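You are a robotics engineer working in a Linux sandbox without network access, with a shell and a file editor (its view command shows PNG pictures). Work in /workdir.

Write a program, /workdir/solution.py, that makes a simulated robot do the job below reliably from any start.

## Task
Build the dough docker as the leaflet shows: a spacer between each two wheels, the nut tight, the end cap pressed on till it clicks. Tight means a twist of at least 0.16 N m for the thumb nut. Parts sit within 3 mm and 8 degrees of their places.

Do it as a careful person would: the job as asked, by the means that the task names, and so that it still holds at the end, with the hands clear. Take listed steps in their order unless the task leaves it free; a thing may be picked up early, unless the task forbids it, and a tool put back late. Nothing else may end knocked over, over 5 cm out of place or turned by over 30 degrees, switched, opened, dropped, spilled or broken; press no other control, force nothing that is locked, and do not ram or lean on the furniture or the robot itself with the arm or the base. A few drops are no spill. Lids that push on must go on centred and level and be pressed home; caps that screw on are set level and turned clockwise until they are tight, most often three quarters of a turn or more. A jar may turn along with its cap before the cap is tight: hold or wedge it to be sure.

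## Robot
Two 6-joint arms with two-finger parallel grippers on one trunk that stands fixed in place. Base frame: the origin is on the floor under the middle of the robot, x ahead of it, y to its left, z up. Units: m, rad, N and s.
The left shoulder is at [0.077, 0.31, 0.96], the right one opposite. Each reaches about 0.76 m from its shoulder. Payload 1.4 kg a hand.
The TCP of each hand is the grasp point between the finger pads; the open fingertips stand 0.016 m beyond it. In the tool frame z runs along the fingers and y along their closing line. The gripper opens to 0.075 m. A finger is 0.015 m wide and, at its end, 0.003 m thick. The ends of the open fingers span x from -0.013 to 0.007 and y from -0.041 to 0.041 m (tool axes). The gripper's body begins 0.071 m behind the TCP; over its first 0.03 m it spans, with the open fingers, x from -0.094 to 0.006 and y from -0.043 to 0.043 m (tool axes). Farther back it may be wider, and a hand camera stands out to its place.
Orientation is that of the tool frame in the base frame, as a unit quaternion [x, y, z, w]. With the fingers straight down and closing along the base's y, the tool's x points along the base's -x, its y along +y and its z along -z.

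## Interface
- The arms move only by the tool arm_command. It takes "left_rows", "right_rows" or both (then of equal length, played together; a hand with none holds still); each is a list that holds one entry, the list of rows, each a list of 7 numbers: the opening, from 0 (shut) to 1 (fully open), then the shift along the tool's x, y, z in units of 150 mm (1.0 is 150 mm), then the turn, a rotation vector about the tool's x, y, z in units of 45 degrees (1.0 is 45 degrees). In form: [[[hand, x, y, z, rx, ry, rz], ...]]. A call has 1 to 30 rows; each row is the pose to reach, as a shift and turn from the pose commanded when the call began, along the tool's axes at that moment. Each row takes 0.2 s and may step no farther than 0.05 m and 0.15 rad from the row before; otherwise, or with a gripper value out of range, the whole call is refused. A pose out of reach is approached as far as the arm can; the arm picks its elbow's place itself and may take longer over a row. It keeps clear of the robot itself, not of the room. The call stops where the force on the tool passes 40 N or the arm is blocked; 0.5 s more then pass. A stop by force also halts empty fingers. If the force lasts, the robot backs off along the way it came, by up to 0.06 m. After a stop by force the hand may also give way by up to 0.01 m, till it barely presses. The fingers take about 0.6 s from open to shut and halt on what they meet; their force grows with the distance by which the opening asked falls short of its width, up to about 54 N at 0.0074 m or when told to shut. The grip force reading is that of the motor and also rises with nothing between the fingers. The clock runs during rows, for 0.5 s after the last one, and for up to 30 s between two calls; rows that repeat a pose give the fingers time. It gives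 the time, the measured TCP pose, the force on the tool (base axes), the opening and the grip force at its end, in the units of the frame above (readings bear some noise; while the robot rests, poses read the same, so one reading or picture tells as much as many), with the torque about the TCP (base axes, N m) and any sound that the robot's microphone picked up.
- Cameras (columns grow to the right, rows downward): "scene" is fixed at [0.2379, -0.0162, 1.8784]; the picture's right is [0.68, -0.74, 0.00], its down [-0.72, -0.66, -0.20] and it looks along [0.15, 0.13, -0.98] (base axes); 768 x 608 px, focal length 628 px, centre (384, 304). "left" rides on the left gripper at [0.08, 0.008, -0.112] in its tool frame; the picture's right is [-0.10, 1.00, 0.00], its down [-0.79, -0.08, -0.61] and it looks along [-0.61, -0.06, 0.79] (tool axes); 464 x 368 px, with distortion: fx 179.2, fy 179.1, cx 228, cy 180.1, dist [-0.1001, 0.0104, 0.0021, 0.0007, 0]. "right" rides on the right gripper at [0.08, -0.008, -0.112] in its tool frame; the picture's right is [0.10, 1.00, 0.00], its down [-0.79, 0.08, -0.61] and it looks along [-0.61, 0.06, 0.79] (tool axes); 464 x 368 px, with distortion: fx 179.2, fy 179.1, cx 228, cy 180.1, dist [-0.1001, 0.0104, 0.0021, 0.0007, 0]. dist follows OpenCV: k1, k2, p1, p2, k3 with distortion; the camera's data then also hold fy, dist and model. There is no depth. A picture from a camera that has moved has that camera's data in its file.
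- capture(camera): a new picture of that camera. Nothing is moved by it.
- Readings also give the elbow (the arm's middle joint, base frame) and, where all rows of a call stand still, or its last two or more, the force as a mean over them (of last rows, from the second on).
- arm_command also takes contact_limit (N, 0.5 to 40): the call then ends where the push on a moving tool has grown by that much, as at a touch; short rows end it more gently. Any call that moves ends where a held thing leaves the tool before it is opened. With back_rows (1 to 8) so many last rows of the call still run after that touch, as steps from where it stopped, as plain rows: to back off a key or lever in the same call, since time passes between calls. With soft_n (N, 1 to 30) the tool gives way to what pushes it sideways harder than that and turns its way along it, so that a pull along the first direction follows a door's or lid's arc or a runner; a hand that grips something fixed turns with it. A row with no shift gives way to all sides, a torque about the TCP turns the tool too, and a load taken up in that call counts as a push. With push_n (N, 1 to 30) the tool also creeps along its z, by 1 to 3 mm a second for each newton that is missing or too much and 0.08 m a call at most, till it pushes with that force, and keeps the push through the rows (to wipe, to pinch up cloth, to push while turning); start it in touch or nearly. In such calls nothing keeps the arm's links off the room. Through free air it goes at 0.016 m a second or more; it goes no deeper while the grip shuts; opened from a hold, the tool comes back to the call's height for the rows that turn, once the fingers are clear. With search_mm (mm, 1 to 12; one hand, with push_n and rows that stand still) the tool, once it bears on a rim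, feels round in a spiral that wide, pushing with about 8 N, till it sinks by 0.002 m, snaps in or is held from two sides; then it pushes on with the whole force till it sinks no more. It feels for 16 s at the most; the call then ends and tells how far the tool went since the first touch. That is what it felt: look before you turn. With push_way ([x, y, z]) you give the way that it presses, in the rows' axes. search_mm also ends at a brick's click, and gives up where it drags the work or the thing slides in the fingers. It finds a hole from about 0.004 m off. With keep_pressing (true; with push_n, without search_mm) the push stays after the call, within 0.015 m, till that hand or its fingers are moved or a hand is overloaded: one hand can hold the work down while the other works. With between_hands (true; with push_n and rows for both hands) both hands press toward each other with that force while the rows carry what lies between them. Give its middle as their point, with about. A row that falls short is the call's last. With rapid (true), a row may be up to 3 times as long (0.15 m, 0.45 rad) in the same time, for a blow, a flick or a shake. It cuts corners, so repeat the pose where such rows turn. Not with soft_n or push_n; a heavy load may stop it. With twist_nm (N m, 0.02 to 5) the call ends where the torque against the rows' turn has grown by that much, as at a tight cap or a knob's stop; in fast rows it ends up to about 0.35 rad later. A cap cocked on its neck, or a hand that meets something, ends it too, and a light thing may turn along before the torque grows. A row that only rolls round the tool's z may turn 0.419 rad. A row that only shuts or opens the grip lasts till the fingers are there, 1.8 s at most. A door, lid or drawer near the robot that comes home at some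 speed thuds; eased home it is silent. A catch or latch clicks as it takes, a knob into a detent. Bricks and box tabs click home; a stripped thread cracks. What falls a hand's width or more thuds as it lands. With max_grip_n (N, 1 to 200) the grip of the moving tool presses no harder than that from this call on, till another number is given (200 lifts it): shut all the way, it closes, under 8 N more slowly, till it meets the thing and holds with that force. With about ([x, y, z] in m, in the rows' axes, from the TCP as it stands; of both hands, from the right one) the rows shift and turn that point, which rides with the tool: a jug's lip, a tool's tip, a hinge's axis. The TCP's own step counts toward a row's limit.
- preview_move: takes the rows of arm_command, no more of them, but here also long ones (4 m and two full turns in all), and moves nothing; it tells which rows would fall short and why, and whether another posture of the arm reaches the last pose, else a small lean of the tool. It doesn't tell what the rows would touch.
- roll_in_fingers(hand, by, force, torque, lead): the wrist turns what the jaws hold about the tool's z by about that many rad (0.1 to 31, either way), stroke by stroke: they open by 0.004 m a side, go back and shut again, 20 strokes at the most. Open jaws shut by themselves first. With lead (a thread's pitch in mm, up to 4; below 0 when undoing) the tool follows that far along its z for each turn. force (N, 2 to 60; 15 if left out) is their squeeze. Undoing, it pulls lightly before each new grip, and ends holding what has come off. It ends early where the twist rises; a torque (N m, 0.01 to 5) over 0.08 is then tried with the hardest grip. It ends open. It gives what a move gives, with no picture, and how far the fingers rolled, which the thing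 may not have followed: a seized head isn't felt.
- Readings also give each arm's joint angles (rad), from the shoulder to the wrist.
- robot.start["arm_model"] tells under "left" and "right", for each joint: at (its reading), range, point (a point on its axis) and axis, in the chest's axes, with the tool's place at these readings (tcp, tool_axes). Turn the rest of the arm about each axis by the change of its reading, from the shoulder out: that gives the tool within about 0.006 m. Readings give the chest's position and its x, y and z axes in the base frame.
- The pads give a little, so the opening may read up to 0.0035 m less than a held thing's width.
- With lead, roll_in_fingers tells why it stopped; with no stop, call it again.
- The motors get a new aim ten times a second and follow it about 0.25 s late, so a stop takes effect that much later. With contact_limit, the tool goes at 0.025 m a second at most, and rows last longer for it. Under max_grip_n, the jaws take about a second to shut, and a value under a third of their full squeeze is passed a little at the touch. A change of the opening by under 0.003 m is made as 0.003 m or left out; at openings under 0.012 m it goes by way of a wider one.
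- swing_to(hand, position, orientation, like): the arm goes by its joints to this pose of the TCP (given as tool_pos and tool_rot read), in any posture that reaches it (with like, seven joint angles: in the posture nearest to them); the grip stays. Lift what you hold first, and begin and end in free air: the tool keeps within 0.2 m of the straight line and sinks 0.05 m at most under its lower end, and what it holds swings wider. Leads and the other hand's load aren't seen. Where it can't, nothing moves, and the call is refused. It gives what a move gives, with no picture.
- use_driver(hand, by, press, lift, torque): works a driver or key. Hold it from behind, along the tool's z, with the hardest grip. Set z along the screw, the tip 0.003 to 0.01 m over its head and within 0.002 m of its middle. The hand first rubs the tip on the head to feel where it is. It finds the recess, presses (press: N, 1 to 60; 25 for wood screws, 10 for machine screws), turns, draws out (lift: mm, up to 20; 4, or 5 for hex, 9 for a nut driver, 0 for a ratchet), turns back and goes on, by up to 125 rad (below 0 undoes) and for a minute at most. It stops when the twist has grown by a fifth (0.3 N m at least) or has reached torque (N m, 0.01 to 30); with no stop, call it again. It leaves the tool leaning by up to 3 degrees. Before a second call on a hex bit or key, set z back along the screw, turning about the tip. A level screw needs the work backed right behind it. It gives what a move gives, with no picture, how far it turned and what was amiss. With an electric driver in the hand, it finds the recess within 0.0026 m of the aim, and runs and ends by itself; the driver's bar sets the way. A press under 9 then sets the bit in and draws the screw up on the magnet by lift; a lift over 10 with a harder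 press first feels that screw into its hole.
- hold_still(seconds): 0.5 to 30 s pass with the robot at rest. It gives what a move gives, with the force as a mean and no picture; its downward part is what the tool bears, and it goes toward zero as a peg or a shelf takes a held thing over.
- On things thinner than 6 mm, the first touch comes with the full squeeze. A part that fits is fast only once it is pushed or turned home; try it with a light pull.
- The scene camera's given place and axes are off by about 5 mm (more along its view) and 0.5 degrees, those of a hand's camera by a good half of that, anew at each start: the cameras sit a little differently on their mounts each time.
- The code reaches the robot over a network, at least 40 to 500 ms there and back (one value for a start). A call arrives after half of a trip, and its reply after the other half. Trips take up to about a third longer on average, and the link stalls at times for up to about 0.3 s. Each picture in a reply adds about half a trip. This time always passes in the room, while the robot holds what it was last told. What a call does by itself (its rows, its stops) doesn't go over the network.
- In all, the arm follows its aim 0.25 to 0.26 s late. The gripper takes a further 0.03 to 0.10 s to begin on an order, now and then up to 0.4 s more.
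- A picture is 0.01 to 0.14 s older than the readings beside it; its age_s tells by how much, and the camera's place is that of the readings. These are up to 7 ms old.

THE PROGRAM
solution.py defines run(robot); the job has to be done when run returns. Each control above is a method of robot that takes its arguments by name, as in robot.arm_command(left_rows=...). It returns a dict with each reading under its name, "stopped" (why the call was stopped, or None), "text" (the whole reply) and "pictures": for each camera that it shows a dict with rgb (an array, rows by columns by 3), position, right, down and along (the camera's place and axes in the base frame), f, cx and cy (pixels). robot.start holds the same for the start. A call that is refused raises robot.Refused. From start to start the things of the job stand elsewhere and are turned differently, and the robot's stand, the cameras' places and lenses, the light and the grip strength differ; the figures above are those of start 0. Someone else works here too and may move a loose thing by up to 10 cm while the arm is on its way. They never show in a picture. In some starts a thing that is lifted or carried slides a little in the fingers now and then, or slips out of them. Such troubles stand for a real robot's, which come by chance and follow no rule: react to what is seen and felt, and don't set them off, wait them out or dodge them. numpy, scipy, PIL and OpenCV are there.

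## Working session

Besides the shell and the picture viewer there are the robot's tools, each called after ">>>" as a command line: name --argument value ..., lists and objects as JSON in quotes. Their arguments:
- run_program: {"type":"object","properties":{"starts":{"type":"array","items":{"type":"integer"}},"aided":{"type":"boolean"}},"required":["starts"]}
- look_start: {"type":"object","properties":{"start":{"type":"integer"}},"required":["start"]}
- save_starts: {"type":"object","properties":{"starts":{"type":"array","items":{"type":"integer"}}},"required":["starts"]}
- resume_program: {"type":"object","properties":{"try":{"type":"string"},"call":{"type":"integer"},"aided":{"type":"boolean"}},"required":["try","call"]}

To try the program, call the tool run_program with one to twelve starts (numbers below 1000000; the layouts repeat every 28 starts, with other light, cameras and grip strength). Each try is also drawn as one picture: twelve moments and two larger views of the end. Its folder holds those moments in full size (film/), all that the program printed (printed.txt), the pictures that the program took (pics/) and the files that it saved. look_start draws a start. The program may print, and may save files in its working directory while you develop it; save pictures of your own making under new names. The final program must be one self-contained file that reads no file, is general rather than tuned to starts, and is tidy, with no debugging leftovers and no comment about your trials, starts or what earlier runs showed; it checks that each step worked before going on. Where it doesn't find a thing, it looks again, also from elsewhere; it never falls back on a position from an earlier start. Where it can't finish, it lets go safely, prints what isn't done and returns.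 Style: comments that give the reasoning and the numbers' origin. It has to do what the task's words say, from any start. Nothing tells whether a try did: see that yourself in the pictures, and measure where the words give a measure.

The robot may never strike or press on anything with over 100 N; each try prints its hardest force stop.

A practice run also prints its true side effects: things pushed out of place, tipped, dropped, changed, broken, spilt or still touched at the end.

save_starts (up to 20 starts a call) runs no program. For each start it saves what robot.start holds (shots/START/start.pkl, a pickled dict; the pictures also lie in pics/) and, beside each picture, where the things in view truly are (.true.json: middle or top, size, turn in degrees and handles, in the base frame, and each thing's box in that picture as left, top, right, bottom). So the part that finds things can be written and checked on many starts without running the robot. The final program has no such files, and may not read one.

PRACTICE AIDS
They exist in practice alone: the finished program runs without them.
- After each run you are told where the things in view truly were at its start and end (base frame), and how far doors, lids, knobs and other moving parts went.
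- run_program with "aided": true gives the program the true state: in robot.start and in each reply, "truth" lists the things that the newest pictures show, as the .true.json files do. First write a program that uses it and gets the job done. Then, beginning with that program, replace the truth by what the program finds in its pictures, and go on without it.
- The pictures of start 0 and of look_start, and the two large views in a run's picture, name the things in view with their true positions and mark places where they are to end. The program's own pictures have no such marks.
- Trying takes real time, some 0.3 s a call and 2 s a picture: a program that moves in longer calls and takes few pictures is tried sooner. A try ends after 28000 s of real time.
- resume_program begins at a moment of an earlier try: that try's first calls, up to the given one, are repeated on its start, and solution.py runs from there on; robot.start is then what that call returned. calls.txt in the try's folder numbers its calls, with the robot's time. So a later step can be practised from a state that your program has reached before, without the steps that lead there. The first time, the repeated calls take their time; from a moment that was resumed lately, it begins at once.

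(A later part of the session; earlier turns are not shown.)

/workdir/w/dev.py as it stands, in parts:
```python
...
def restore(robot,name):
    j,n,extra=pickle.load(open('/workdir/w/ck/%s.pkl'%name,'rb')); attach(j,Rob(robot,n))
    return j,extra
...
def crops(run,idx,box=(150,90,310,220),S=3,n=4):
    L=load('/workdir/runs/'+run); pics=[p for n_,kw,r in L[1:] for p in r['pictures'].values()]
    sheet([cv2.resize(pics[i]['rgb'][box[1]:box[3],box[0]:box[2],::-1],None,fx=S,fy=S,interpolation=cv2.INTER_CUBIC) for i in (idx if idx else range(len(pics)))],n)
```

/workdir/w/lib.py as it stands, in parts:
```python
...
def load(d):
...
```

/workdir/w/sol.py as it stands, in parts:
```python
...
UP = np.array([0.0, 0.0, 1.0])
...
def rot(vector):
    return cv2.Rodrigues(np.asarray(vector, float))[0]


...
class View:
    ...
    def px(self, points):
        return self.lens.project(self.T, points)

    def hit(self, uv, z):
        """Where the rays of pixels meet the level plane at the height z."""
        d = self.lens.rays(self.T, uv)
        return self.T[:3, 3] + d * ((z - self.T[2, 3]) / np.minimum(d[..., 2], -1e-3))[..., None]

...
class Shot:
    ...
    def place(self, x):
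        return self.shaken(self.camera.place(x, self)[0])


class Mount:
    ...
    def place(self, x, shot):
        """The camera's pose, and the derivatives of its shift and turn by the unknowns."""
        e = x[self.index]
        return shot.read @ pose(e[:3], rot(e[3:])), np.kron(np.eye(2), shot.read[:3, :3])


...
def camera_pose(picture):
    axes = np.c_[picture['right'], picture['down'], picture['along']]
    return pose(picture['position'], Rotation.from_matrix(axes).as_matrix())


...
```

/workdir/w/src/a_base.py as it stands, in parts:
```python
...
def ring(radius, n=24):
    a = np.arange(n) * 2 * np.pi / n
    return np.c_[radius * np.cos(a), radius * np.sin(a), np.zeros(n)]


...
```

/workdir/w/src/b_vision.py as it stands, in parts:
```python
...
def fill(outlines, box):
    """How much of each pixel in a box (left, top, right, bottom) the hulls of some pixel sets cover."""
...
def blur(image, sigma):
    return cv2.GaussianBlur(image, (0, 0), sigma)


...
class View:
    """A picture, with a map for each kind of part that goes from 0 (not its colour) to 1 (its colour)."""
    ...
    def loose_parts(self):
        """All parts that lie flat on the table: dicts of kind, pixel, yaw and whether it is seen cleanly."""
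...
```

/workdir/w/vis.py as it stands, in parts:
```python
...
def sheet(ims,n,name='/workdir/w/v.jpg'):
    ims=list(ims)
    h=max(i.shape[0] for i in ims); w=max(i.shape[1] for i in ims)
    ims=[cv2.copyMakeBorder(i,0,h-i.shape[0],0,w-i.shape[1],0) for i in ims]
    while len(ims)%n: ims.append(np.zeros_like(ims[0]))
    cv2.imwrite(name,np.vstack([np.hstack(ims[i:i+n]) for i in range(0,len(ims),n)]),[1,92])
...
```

View /workdir/w/v.jpg

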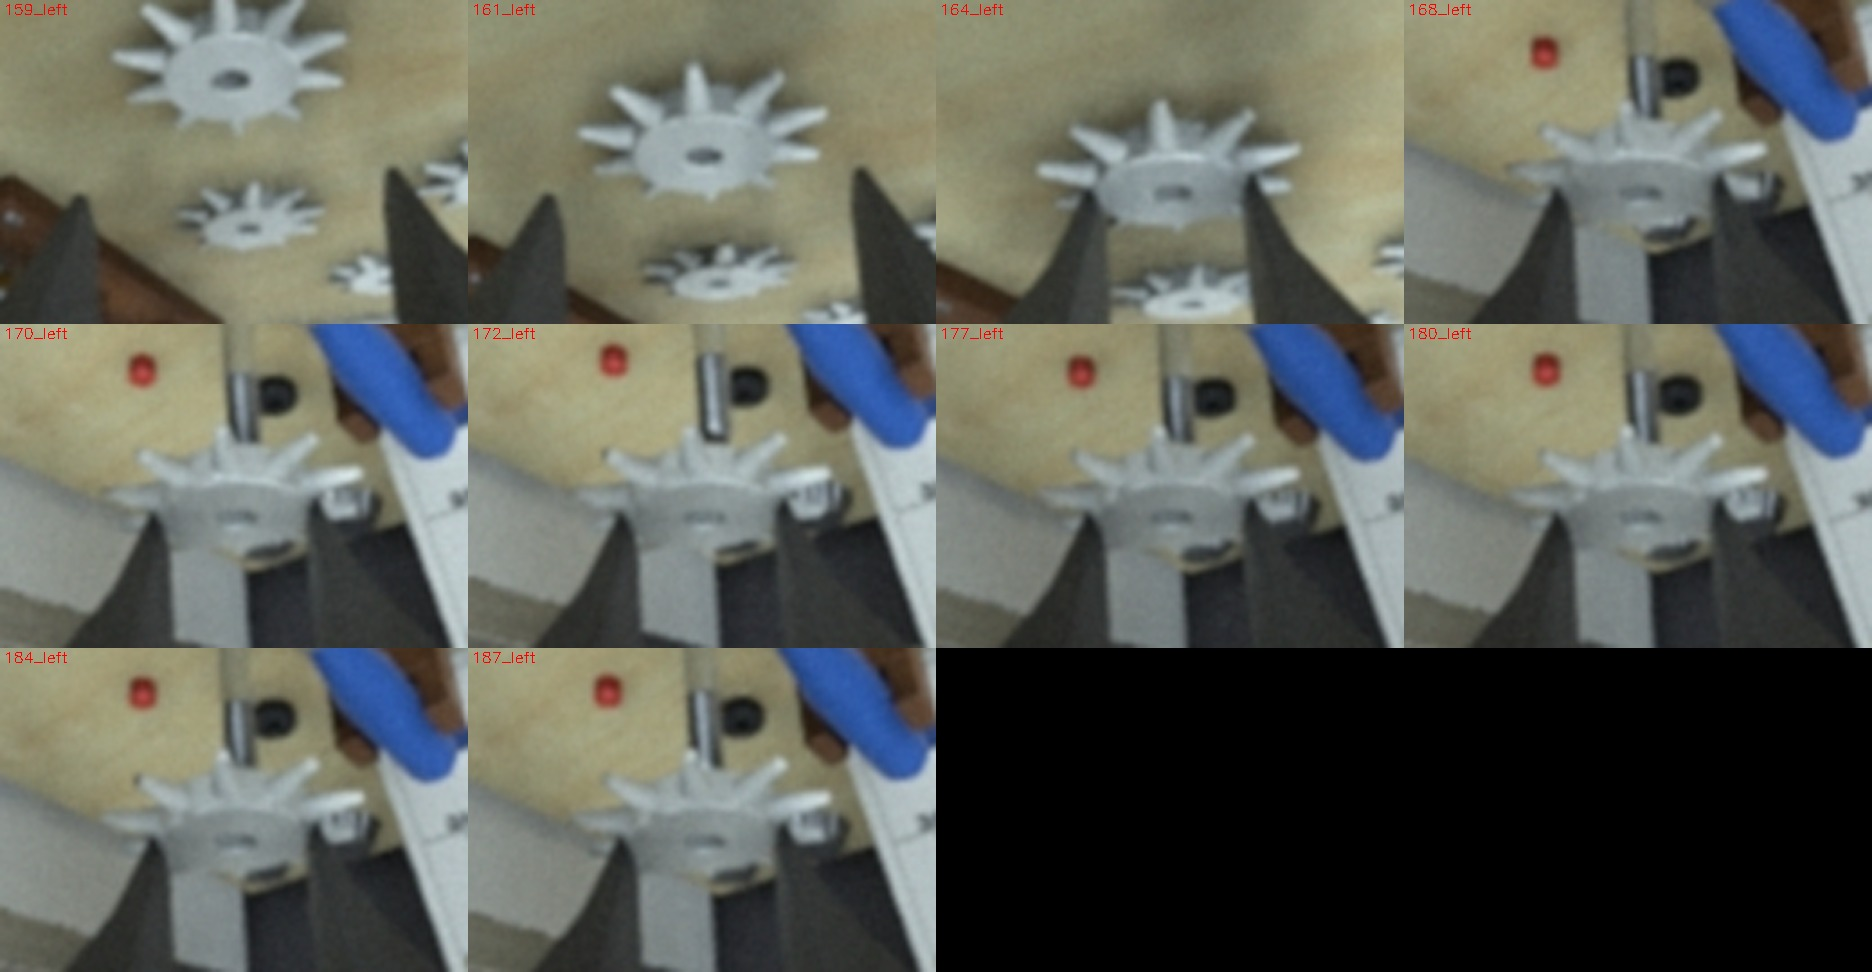

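```bash
cd /workdir/w; cat >> dev.py <<'E'
def replay(run,ck):
    """views of a run with their fitted poses: list of (call, View, shot)"""
    j,n,_=pickle.load(open('/workdir/w/ck/%s.pkl'%ck,'rb')); b=j.bench
    out=[]
    for i,(nm,kw,r) in enumerate(load('/workdir/runs/'+run)):
        for c,p in r['pictures'].items():
            if nm=='start' or c=='scene': continue
            T=camera_pose(p); s=[s for s in b.fit.shots if s.posture is not None and np.allclose(s.read,T,atol=1e-7)]
            if s: out.append((i,c,p,s[0]))
    return j,out
E
cat > t19.py <<'E'
from dev import *
from scipy.optimize import least_squares
j,V=replay('011_start0','011_start0_s4'); b=j.bench
def solids(g,yaw):
    R,r0,r1,reach,h=g; e=UP*h/2
    sec=ring(1,12)[:,[2,0,1]]; pin=np.r_[sec*r0+[R-0.001,0,0],sec*r1+[reach,0,0]]
    return [np.r_[ring(R,32)+e,ring(R,32)-e]]+[pin@rot([0,0,yaw+i*np.pi/5]).T for i in range(10)]
ims=[]
for i,c,p,s in V:
    v=View(p,s.place(b.fit.x))
    for f in v.loose_parts():
        X=v.hit(f['uv'],0.7445); d=np.linalg.norm(X-v.T[:3,3])
        if f['kind']!='wheel' or d>0.17 or not f['clean']: continue
        u=f['uv'].astype(int); bx=np.r_[u-[48,32],u+[48,32]]
        if bx.min()<0: continue
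        A=v.maps['wheel'][bx[1]:bx[3],bx[0]:bx[2]]
        W=1-np.minimum(1,2*blur(fill([v.px(X+ring(0.006)+UP*0.0045)],bx),1))
        W*=blur(fill([v.px(X+q) for q in solids([0.017,0.003,0.001,0.029,0.009],f['yaw'])],bx),2)>0.02
        def m(x): return blur(fill([v.px(X+[x[0]/1000,x[1]/1000,0]+q) for q in solids(np.r_[x[3:7],9]/1000,f['yaw']+x[2]/29)],bx),x[7])*x[8]
        x=np.array([0,0,0,16.8,3.3,1,29,1.1,1])
        for it in range(8):
            J=np.stack([((m(x+e)-m(x-e))*W).ravel()/(2*e.max()) for e in np.diag([.3]*7+[.1,.1])],1); x=x+np.linalg.lstsq(J,((A-m(x))*W).ravel(),rcond=None)[0]*0.8
        print(i,c,'%.3f'%d,x)
        ims.append(cv2.resize(np.hstack([v.rgb[bx[1]:bx[3],bx[0]:bx[2],::-1]]+[cv2.cvtColor(np.clip(a*255,0,255).astype('u1'),cv2.COLOR_GRAY2BGR) for a in (A,0.5+A-m(x))]),None,fx=3,fy=3,interpolation=cv2.INTER_CUBIC))
sheet(ims[:10],2)
E
python3 t19.py
```

```text
48 left 0.163 [ 0.05 -0.06 -0.05 17.07  4.55  1.63 28.44  0.81  1.  ]
50 left 0.152 [ 0.   -0.06 -0.09 17.03  4.39  1.5  28.36  0.84  1.  ]
53 left 0.143 [ 0.19 -0.    0.23 17.02  4.    1.7  28.33  1.02  1.  ]
87 left 0.161 [ 0.06 -0.03  0.03 17.57  4.51  1.59 28.57  0.86  1.  ]
89 left 0.151 [ 0.1  -0.01  0.02 17.18  4.37  1.68 28.5   0.92  1.  ]
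92 left 0.143 [ 0.32 -0.08  0.11 17.49  4.25  1.7  28.83  1.18  0.99]
```

View /workdir/w/v.jpg

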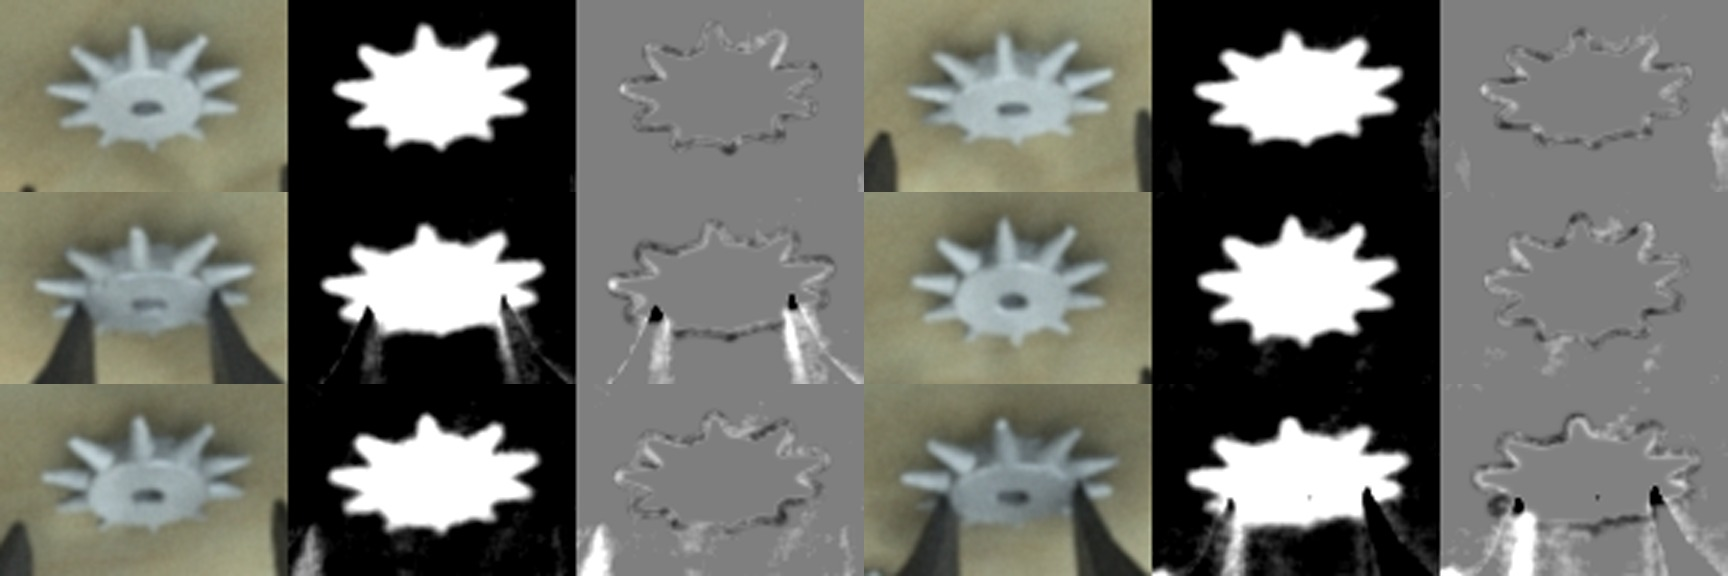

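```bash
cd /workdir; ls; ls w w/src w/ck; wc -l w/src/*; cat w/mk.sh; cat solution.py
```

```text
pics
runs
shots
solution.py
start0
w
w:
__pycache__
a.png
b.png
cal.py
cal2.py
cal3.py
ck
cr.py
dev.py
layouts.pkl
lib.py
m0.jpg
m12.jpg
m18.jpg
m24.jpg
m6.jpg
mk.sh
mont.py
posed_004_start1.pkl
posed_006_start1.pkl
r0.jpg
r16.jpg
rect.py
sol.py
src
t1.py
t10.py
t11.py
t12.py
t13.py
t14.py
t15.py
t16.py
t17.py
t18.py
t19.py
t2.py
t3.py
t4.py
t5.py
t6.py
t7.py
t8.py
t9.py
tab.py
up.py
v.jpg
vis.py

w/ck:
007_start0_close.pkl
007_start0_survey.pkl
008_start0_hover_bush.pkl
008_start0_hover_wheel.pkl
008_start0_two.pkl
011_start0_s0.pkl
011_start0_s1.pkl
011_start0_s2.pkl
011_start0_s3.pkl
011_start0_s4.pkl
011_start0_survey.pkl

w/src:
a_base.py
b_vision.py
c_model.py
d_arm.py
e_bench.py
f_plan.py
g_job.py
  108 w/src/a_base.py
  273 w/src/b_vision.py
  210 w/src/c_model.py
  125 w/src/d_arm.py
  184 w/src/e_bench.py
  159 w/src/f_plan.py
  172 w/src/g_job.py
 1231 total
#!/bin/bash
cat /workdir/w/src/[a-z]_*.py > /workdir/w/sol.py
import sys; sys.path.insert(0,'/workdir/w')
from dev import *
def run(robot):
    j=Job(Rob(robot)); j.survey(); report(j.bench,startno()); save(j,'survey')
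    for i,kind in enumerate(STACK):
        j.add(kind); save(j,'s%d'%i); print('cpu',time.process_time())
    report(j.bench)
```

```bash
cd /workdir; cat w/src/a_base.py w/src/b_vision.py
```

```text
"""Build the dough docker: stack its parts on the upright axle, tighten the nut, press on the cap.

The arms' readings are degrees off, while a bore leaves about a millimetre of play. So every picture goes into one
least-squares fit of the arms' errors, the cameras' mounts and the places of the parts, and the hands are then
commanded through the fitted errors.
"""
import cv2
import numpy as np
from scipy.spatial.transform import Rotation

# Lengths are in m. The sizes of the parts, the jig and the hand were measured in calibrated camera pictures.
TABLE = 0.740
SIZE = {'bush': (0.0095, 0.008), 'wheel': (0.0168, 0.009), 'spacer': (0.0125, 0.008),  # radius and height
        'nut': (0.015, 0.012), 'cap': (0.007, 0.012)}
BORE = 0.0046
PINS = 10
PIN_REACH = 0.029
STACK = ['bush'] + ['wheel', 'spacer'] * 6 + ['wheel', 'bush']  # the leaflet's order, from the bottom up
ORDER = STACK + ['nut', 'cap']

# The jig's frame has its origin on the axle and its x along the handle.
FOOT = 0.760
TIP = 0.9125
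THREAD = 0.888  # where the thread ends and the plain shaft begins
AXLE_RADIUS = 0.004
HANDLE = (0.113, 0.825)  # x and z of the blue grip's middle
SCREWS = [(x, y, 0.751) for x in (-0.0205, 0.153) for y in (-0.0285, 0.0285)]

OPEN = 0.075
FINGER_END = 0.016
UP = np.array([0.0, 0.0, 1.0])


class Unfinished(Exception):
    """A step that could not be done."""


# ---------------------------------------------------------------------------------------------------- geometry

def rot(vector):
    return cv2.Rodrigues(np.asarray(vector, float))[0]


def rotvec(R):
    return Rotation.from_matrix(R).as_rotvec()


def pose(p=(0, 0, 0), R=np.eye(3)):
    T = np.eye(4)
    T[:3, :3], T[:3, 3] = R, p
    return T


def inv(T):
    return pose(-T[:3, :3].T @ T[:3, 3], T[:3, :3].T)


def apply(T, points):
    return np.asarray(points) @ T[:3, :3].T + T[:3, 3]


def turn(vector, point):
    """The rotation by a rotation vector about a point."""
    R = rot(vector)
    return pose(point - R @ point, R)


def shifted(T, shift):
    return pose(shift) @ T


def aim(yaw, pitch):
    """A hand with a level closing line, whose fingers lean from straight down by pitch towards the heading yaw."""
    return rot([0, 0, yaw]) @ rot([0, -pitch, 0]) @ np.diag([-1.0, 1.0, -1.0])


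def ring(radius, n=24):
    a = np.arange(n) * 2 * np.pi / n
    return np.c_[radius * np.cos(a), radius * np.sin(a), np.zeros(n)]


def ramp(x, zero, one):
    return np.clip((x - zero) / (one - zero), 0, 1)


def outer_radius(kind):
    return PIN_REACH if kind == 'wheel' else SIZE[kind][0]


def part_solids(kind, yaw=0.0):
    """A part as convex point sets round its middle: a disc and, for a wheel, its conical pins."""
    radius, height = SIZE[kind]
    solids = [np.r_[ring(radius) + UP * height / 2, ring(radius) - UP * height / 2]]
    if kind == 'wheel':
        section = ring(1, 8)[:, [2, 0, 1]]
        pin = np.r_[section * 0.0033 + [radius - 0.001, 0, 0], section * 0.001 + [PIN_REACH, 0, 0]]
        solids += [pin @ rot([0, 0, yaw + 2 * np.pi * i / PINS]).T for i in range(PINS)]
    return solids


def finger_solids(sign, width):
    """One finger in the tool frame: its slim tip and its thick root. y counts outwards from the pad."""
    knee = [(0.005, 0, -0.017), (0.005, 0.0085, -0.017), (-0.04, 0, -0.017)]
    tip = [(x, y, FINGER_END) for x in (0.004, -0.006) for y in (0, 0.0018)]
    root = [(x, y, -0.055) for x in (0.005, -0.094) for y in (0, 0.026)]
    return [(np.array(end + knee) + [0, width / 2, 0]) * [1, sign, 1] for end in (tip, root)]


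# ------------------------------------------------------------------------------------------------------ vision

class Lens:
    """Projection with OpenCV's distortion model, for a camera at the pose T."""

    def __init__(self, picture):
        self.h, self.w = picture['rgb'].shape[:2]
        self.K = np.array([[picture['f'], 0, picture['cx']],
                           [0, picture.get('fy', picture['f']), picture['cy']], [0, 0, 1.0]])
        self.dist = np.array(picture.get('dist', np.zeros(5)), float)

    def project(self, T, points):
        X = (np.asarray(points) - T[:3, 3]) @ T[:3, :3]
        z = np.maximum(X[..., 2], 1e-3)
        x, y = X[..., 0] / z, X[..., 1] / z
        k1, k2, p1, p2, k3 = self.dist
        r = np.minimum(x * x + y * y, 6)
        g = 1 + r * (k1 + r * (k2 + r * k3))
        u = x * g + 2 * p1 * x * y + p2 * (r + 2 * x * x)
        v = y * g + p1 * (r + 2 * y * y) + 2 * p2 * x * y
        return np.stack([self.K[0, 0] * u + self.K[0, 2], self.K[1, 1] * v + self.K[1, 2]], -1)

    def slopes(self, T, points):
        """Pixels of points, and their derivatives by the points' places."""
        uv = self.project(T, points[:, None] + np.r_[np.zeros((1, 3)), np.eye(3) * 1e-5])
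        return uv[:, 0], (uv[:, 1:] - uv[:, :1]).transpose(0, 2, 1) / 1e-5

    def rays(self, T, uv):
        uv = np.asarray(uv, float)
        flat = cv2.undistortPointsIter(uv.reshape(-1, 1, 2), self.K, self.dist, None, None,
                                       (cv2.TERM_CRITERIA_COUNT, 20, 0)).reshape(-1, 2)
        d = np.c_[flat, np.ones(len(flat))] @ T[:3, :3].T
        return (d / np.linalg.norm(d, axis=1)[:, None]).reshape(uv.shape[:-1] + (3,))


def fill(outlines, box):
    """How much of each pixel in a box (left, top, right, bottom) the hulls of some pixel sets cover."""
    fine = 4
    w, h = box[2] - box[0], box[3] - box[1]
    mask = np.zeros((h * fine, w * fine), 'u1')
    for uv in outlines:
        corners = np.round(((np.clip(uv, -2000, 2000) - box[:2] + 0.5) * fine - 0.5) * 16).astype('i4')
        cv2.fillConvexPoly(mask, cv2.convexHull(corners), 255, cv2.LINE_8, 4)
    return cv2.resize(mask, (w, h), interpolation=cv2.INTER_AREA).astype('f4') / 255


def blur(image, sigma):
    return cv2.GaussianBlur(image, (0, 0), sigma)


def sample(image, uv):
    flat = np.asarray(uv, 'f4').reshape(1, -1, 2)
    values = cv2.remap(image, flat, None, cv2.INTER_LINEAR)[0]
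    return values.reshape(np.shape(uv)[:-1] + image.shape[2:])


def fit_outline(image, outlines, holes=(), hidden=None, window=None):
    """Shift a drawn silhouette onto a picture of it. Gives the shift (pixels) and the correlation, or None.

    Swelling and blur are fitted too, so that neither a camera's sharpness nor the light moves the middle.
    """
    extent = np.vstack(outlines) if window is None else window
    shift = np.zeros(2)
    for _ in range(6):
        box = np.r_[np.maximum(np.floor(extent.min(0) + shift - 5), 0),
                    np.minimum(np.ceil(extent.max(0) + shift + 6), image.shape[::-1])].astype(int)
        if min(box[2:] - box[:2]) < 6:
            return None
        crop = np.s_[box[1]:box[3], box[0]:box[2]]
        sharp = fill([uv + shift for uv in outlines], box)
        model = blur(sharp, 1.1)
        use = (blur(sharp, 2.0) > 0.02) * (1 - np.minimum(1, 2 * blur(fill([uv + shift for uv in holes], box), 0.8)))
        if hidden is not None:
            use *= 1 - hidden[crop]
        use, seen = use.ravel(), image[crop].ravel()
        if use.sum() < 12:
            return None
        gy, gx = np.gradient(model)
        A = np.stack([model, -gx, -gy, np.hypot(gx, gy), cv2.Laplacian(model, -1)], -1).reshape(-1, 5)
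        weight = use
        for _ in range(2):
            c = np.linalg.solve((A.T * weight) @ A + 1e-3 * np.eye(5), (A.T * weight) @ seen)
            weight = use / (1 + ((seen - A @ c) / 0.25) ** 2)
        if c[0] < 0.2:
            return None
        step = np.clip(c[1:3] / c[0], -2, 2)
        shift = shift + step
        if np.abs(step).max() < 0.1:
            break
    cov = np.cov(model.ravel(), seen, aweights=use)
    return shift, cov[0, 1] / np.sqrt(cov[0, 0] * cov[1, 1] + 1e-12)


class View:
    """A picture, with a map for each kind of part that goes from 0 (not its colour) to 1 (its colour)."""

    def __init__(self, picture, T):
        self.rgb, self.lens, self.T = picture['rgb'], Lens(picture), T
        self.hidden = np.zeros(self.rgb.shape[:2], 'f4')
        # Logarithms of colour ratios, less those of the table's wood, are free of shadows and of the camera's cast.
        red, light, blue = np.log(blur(self.rgb.astype('f4'), 0.6) + 8).transpose(2, 0, 1)
        blue, red = blue - light, red - light
        grid = np.mgrid[0:self.lens.w:4, 0:self.lens.h:4].T
        ahead = np.linalg.norm(self.hit(grid, TABLE)[..., :2] - [0.48, 0.1], axis=-1) < 0.38
        b, r = blue[::4, ::4], red[::4, ::4]
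        woody = ahead & (b > -0.4) & (b < -0.07) & (r > -0.12) & (r < 0.16) & (light[::4, ::4] > 4.6)
        b, r, b0, r0 = b[woody], r[woody], -0.19, 0.02
        if len(b) > 20:
            b0 = np.sort(b)[int(0.3 * len(b))]
            for _ in range(4):
                near = abs(b - b0) < 0.05
                b0, r0 = np.median(b[near]), np.median(r[near])
        blue, red = blue - b0, red - r0
        wood = ((abs(blue) < 0.07) & (abs(red) < 0.06)).astype('f4')
        level = np.median(light[wood > 0]) if wood.any() else light.mean()
        wood *= light > level - 0.8
        lit, share = (cv2.blur(cv2.blur(a, (31, 31)), (31, 31)) for a in (light * wood, wood))
        light = light - (lit + 0.02 * level) / (share + 0.02)
        grey = ramp(abs(red + 0.06), 0.2, 0.13)
        self.wood, self.light, self.blue, self.red = wood, light, blue, red
        self.maps = {'spacer': ramp(blue, 0.05, 0.65) * ramp(red, -0.08, -0.16),
                     'bush': ramp(-blue, 0.04, 0.42) * ramp(red + 0.35 * blue, 0.16, 0.08),
                     'cap': ramp(red, 0.1, 0.75),
                     'wheel': ramp(blue, 0.025, 0.18) * ramp(blue, 0.45, 0.35) * ramp(light, -0.9, -0.55) * grey,
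                     'nut': ramp(-light, 0.2, 0.95) * grey * ramp(blue, -0.1, 0.03),
                     'jig': ramp(red, 0.04, 0.2) * ramp(red, 0.6, 0.5) * ramp(light, 0.1, -0.1)}

    def px(self, points):
        return self.lens.project(self.T, points)

    def hit(self, uv, z):
        """Where the rays of pixels meet the level plane at the height z."""
        d = self.lens.rays(self.T, uv)
        return self.T[:3, 3] + d * ((z - self.T[2, 3]) / np.minimum(d[..., 2], -1e-3))[..., None]

    def shows(self, points, margin=4):
        """Which points lie in the picture and are not behind the hand's own fingers."""
        uv = self.px(points)
        front = (np.asarray(points) - self.T[:3, 3]) @ self.T[:3, 2] > 0.02
        inside = ((uv > margin) & (uv < np.array([self.lens.w, self.lens.h]) - 1 - margin)).all(-1)
        return front & inside & (sample(self.hidden, uv) < 0.1)

    def hide(self, solids, T=np.eye(4)):
        mask = fill([self.px(apply(T, s)) for s in solids], np.array([0, 0, self.lens.w, self.lens.h]))
        self.hidden = np.maximum(self.hidden, cv2.dilate(mask, np.ones((5, 5))))

    def match(self, kind, T, yaw=0.0):
        """The pixel of the middle of a part that is expected at the pose T, and how well it fits."""
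        hole = [] if kind == 'cap' else [self.px(apply(T, ring(BORE * 1.25) + UP * SIZE[kind][1] / 2))]
        found = fit_outline(self.maps[kind], [self.px(apply(T, s)) for s in part_solids(kind, yaw)], hole, self.hidden)
        return (None, 0) if found is None else (self.px(T[:3, 3]) + found[0], found[1])

    def wheel_yaw(self, place):
        """The heading of a wheel's pins, from the tenth harmonic of rings through them, and its strength."""
        n = 8 * PINS
        values = sample(self.maps['wheel'], self.px(place + np.array([ring(r, n) for r in (0.021, 0.023, 0.025)])))
        wave = (values * np.exp(2j * np.pi * PINS * np.arange(n) / n)).mean()
        return np.angle(wave) / PINS, abs(wave)

    def loose_parts(self):
        """All parts that lie flat on the table: dicts of kind, pixel, yaw and whether it is seen cleanly."""
        parts = []
        for kind, (_, height) in SIZE.items():
            z = TABLE + height / 2
            mask = (self.maps[kind] * (1 - self.hidden) > 0.55).astype('u1')
            for contour in cv2.findContours(mask, cv2.RETR_LIST, cv2.CHAIN_APPROX_NONE)[0]:
                m = cv2.moments(contour)
                if m['m00'] < 4 or cv2.contourArea(contour, True) > 0:  # specks, and the rims of holes
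                    continue
                place = self.hit([m['m10'] / m['m00'], m['m01'] / m['m00']], z)
                sight = self.T[:3, 3] - place
                if sight[2] < 0.25 * np.linalg.norm(sight) or np.linalg.norm(place[:2] - [0.45, 0.1]) > 0.7:
                    continue
                area = cv2.contourArea(cv2.convexHull(self.px(place + part_solids(kind)[0]).astype('f4')))
                if not 0.4 < (m['m00'] + len(contour) / 2) / area / (1.5 if kind == 'wheel' else 1) < 2:
                    continue
                yaw, pins = 0.0, 1.0
                for _ in range(2 if kind == 'wheel' else 1):
                    if kind == 'wheel':
                        yaw, pins = self.wheel_yaw(place)
                    uv, score = self.match(kind, pose(place), yaw)
                    if uv is None:
                        break
                    place = self.hit(uv, z)
                shown = self.shows(place + ring(outer_radius(kind), 12), 1).mean()
                if score < 0.75 or pins < 0.035 or shown < 0.55:
                    continue
                # The leaflet's drawings have the parts' colours too, but no wood round them.
                if sample(self.wood, self.px(place + ring(outer_radius(kind) * 1.1 + 0.005, 32))).mean() > 0.3:
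                    parts.append({'kind': kind, 'uv': uv, 'yaw': yaw, 'clean': shown == 1 and score > 0.88})
        return parts

    def jig(self):
        """The jig's rough pose, from the long blue grip and the brown plate that reaches from it to the axle."""
        best, found = 0.3, None
        count, labels, stats, _ = cv2.connectedComponentsWithStats((self.maps['spacer'] > 0.5).astype('u1'))
        plate = [(x, y, TABLE + 0.01) for x in np.linspace(-0.025, 0.155, 12) for y in (-0.026, 0.026)]
        for i in range(1, count):
            if stats[i, cv2.CC_STAT_AREA] < 60:
                continue
            points = self.hit(np.argwhere(labels == i)[:, ::-1], HANDLE[1])[:, :2]
            spread, axes = np.linalg.eigh(np.cov(points.T))
            if not 0.02 ** 2 < spread[1] < 0.04 ** 2:  # a 0.11 m rod spreads by 0.03 m
                continue
            for axis in (axes[:, 1], -axes[:, 1]):
                T = pose([*(points.mean(0) - HANDLE[0] * axis), 0], rot([0, 0, np.arctan2(axis[1], axis[0])]))
                brown = sample(self.maps['jig'], self.px(apply(T, plate))).mean()
                if brown > best:
                    best, found = brown, T
        return found

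    def screw(self, place, reach):
        """The pixel of a bright screw head on the brown plate within reach (m) of a place, or None."""
        step = 0.0005
        n = int((reach + 0.008) / step)
        grid = np.mgrid[-n:n + 1, -n:n + 1].T * step
        points = place + np.dstack([grid, np.zeros(grid.shape[:2])])
        uv = self.px(points)
        if not self.shows(place + ring(0.006, 8)).all():
            return None
        steel = sample(self.light, uv) - 2 * sample(self.red, uv)
        # A spot is brighter than the brightest side of a ring round it; the plate's edge is not.
        spot, around = blur(steel, 2), np.zeros((21, 21), 'u1')
        cv2.circle(around, (10, 10), 10, 1)
        rise = (spot - cv2.dilate(spot, around)) * (np.linalg.norm(grid, axis=-1) < reach)
        peak = np.unravel_index(rise.argmax(), rise.shape)
        if rise[peak] < 0.15:
            return None
        near = np.linalg.norm(grid - grid[peak], axis=-1) < 0.0045
        weight = np.maximum(spot - spot[peak] + 0.8 * rise[peak], 0) * near
        return self.px((points * weight[..., None]).sum((0, 1)) / weight.sum())

    def rod(self, place, half, reach):
        """The pixel of the axle's middle line near a place, and the picture's direction across it; or None.

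        The colours along a length of it are averaged, then matched with a bar between two unlike grounds.
        """
        across = np.cross(place - self.T[:3, 3], UP)
        across /= np.linalg.norm(across)
        pixel = np.linalg.norm(place - self.T[:3, 3]) / self.lens.K[0, 0]
        s = np.arange(-1, 1, 0.01) * (AXLE_RADIUS + reach + 3 * pixel)
        points = place + s[:, None, None] * across + np.linspace(-half, half, 12)[:, None] * UP
        if not self.shows(points).all():
            return None
        profile = sample(self.rgb.astype('f4'), self.px(points)).mean(1)
        best = None
        for offset in np.arange(-reach, reach, 0.00005):
            use = abs(s - offset) < AXLE_RADIUS + 2.5 * pixel
            left, right = (0.5 + 0.5 * np.tanh((sign * (s[use] - offset) - AXLE_RADIUS) / pixel) for sign in (-1, 1))
            A = np.c_[left, 1 - left - right, right]
            colours = np.linalg.lstsq(A, profile[use], rcond=None)[0]
            contrast = np.linalg.norm(np.diff(colours, axis=0), axis=1).min()
            misfit = np.sqrt(((A @ colours - profile[use]) ** 2).sum(1).mean()) / (contrast + 1e-6)
            if contrast > 20 and misfit < 0.25 and (best is None or misfit < best[0]):
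                best = misfit, offset
        if best is None or abs(best[1]) > 0.9 * reach:
            return None
        uv, above = self.px(place + best[1] * across + np.outer([0, 0.001], UP))
        return uv, np.array([[0, 1], [-1, 0]]) @ (above - uv) / np.linalg.norm(above - uv)

    def fingertip(self, tool, sign, width):
        """The pixel of a fingertip, if it stands out cleanly against a bright ground, and its tool frame place."""
        tip = np.array([0.004, sign * (width / 2 + 0.001), FINGER_END])
        uv = self.px(apply(tool, tip))
        outline = self.px(apply(tool, finger_solids(sign, width)[0]))
        grey = self.rgb.astype('f4').mean(2)
        ground = np.median(sample(grey, uv + [[-9, -3], [-6, -7], [0, -9], [6, -7], [9, -3]]))
        if ground < 100:
            return None
        found = fit_outline(1 - grey / ground, [outline], window=uv + [[-6, 0], [6, 10]])
        return (tip, uv + found[0]) if found and found[1] > 0.97 else None
```

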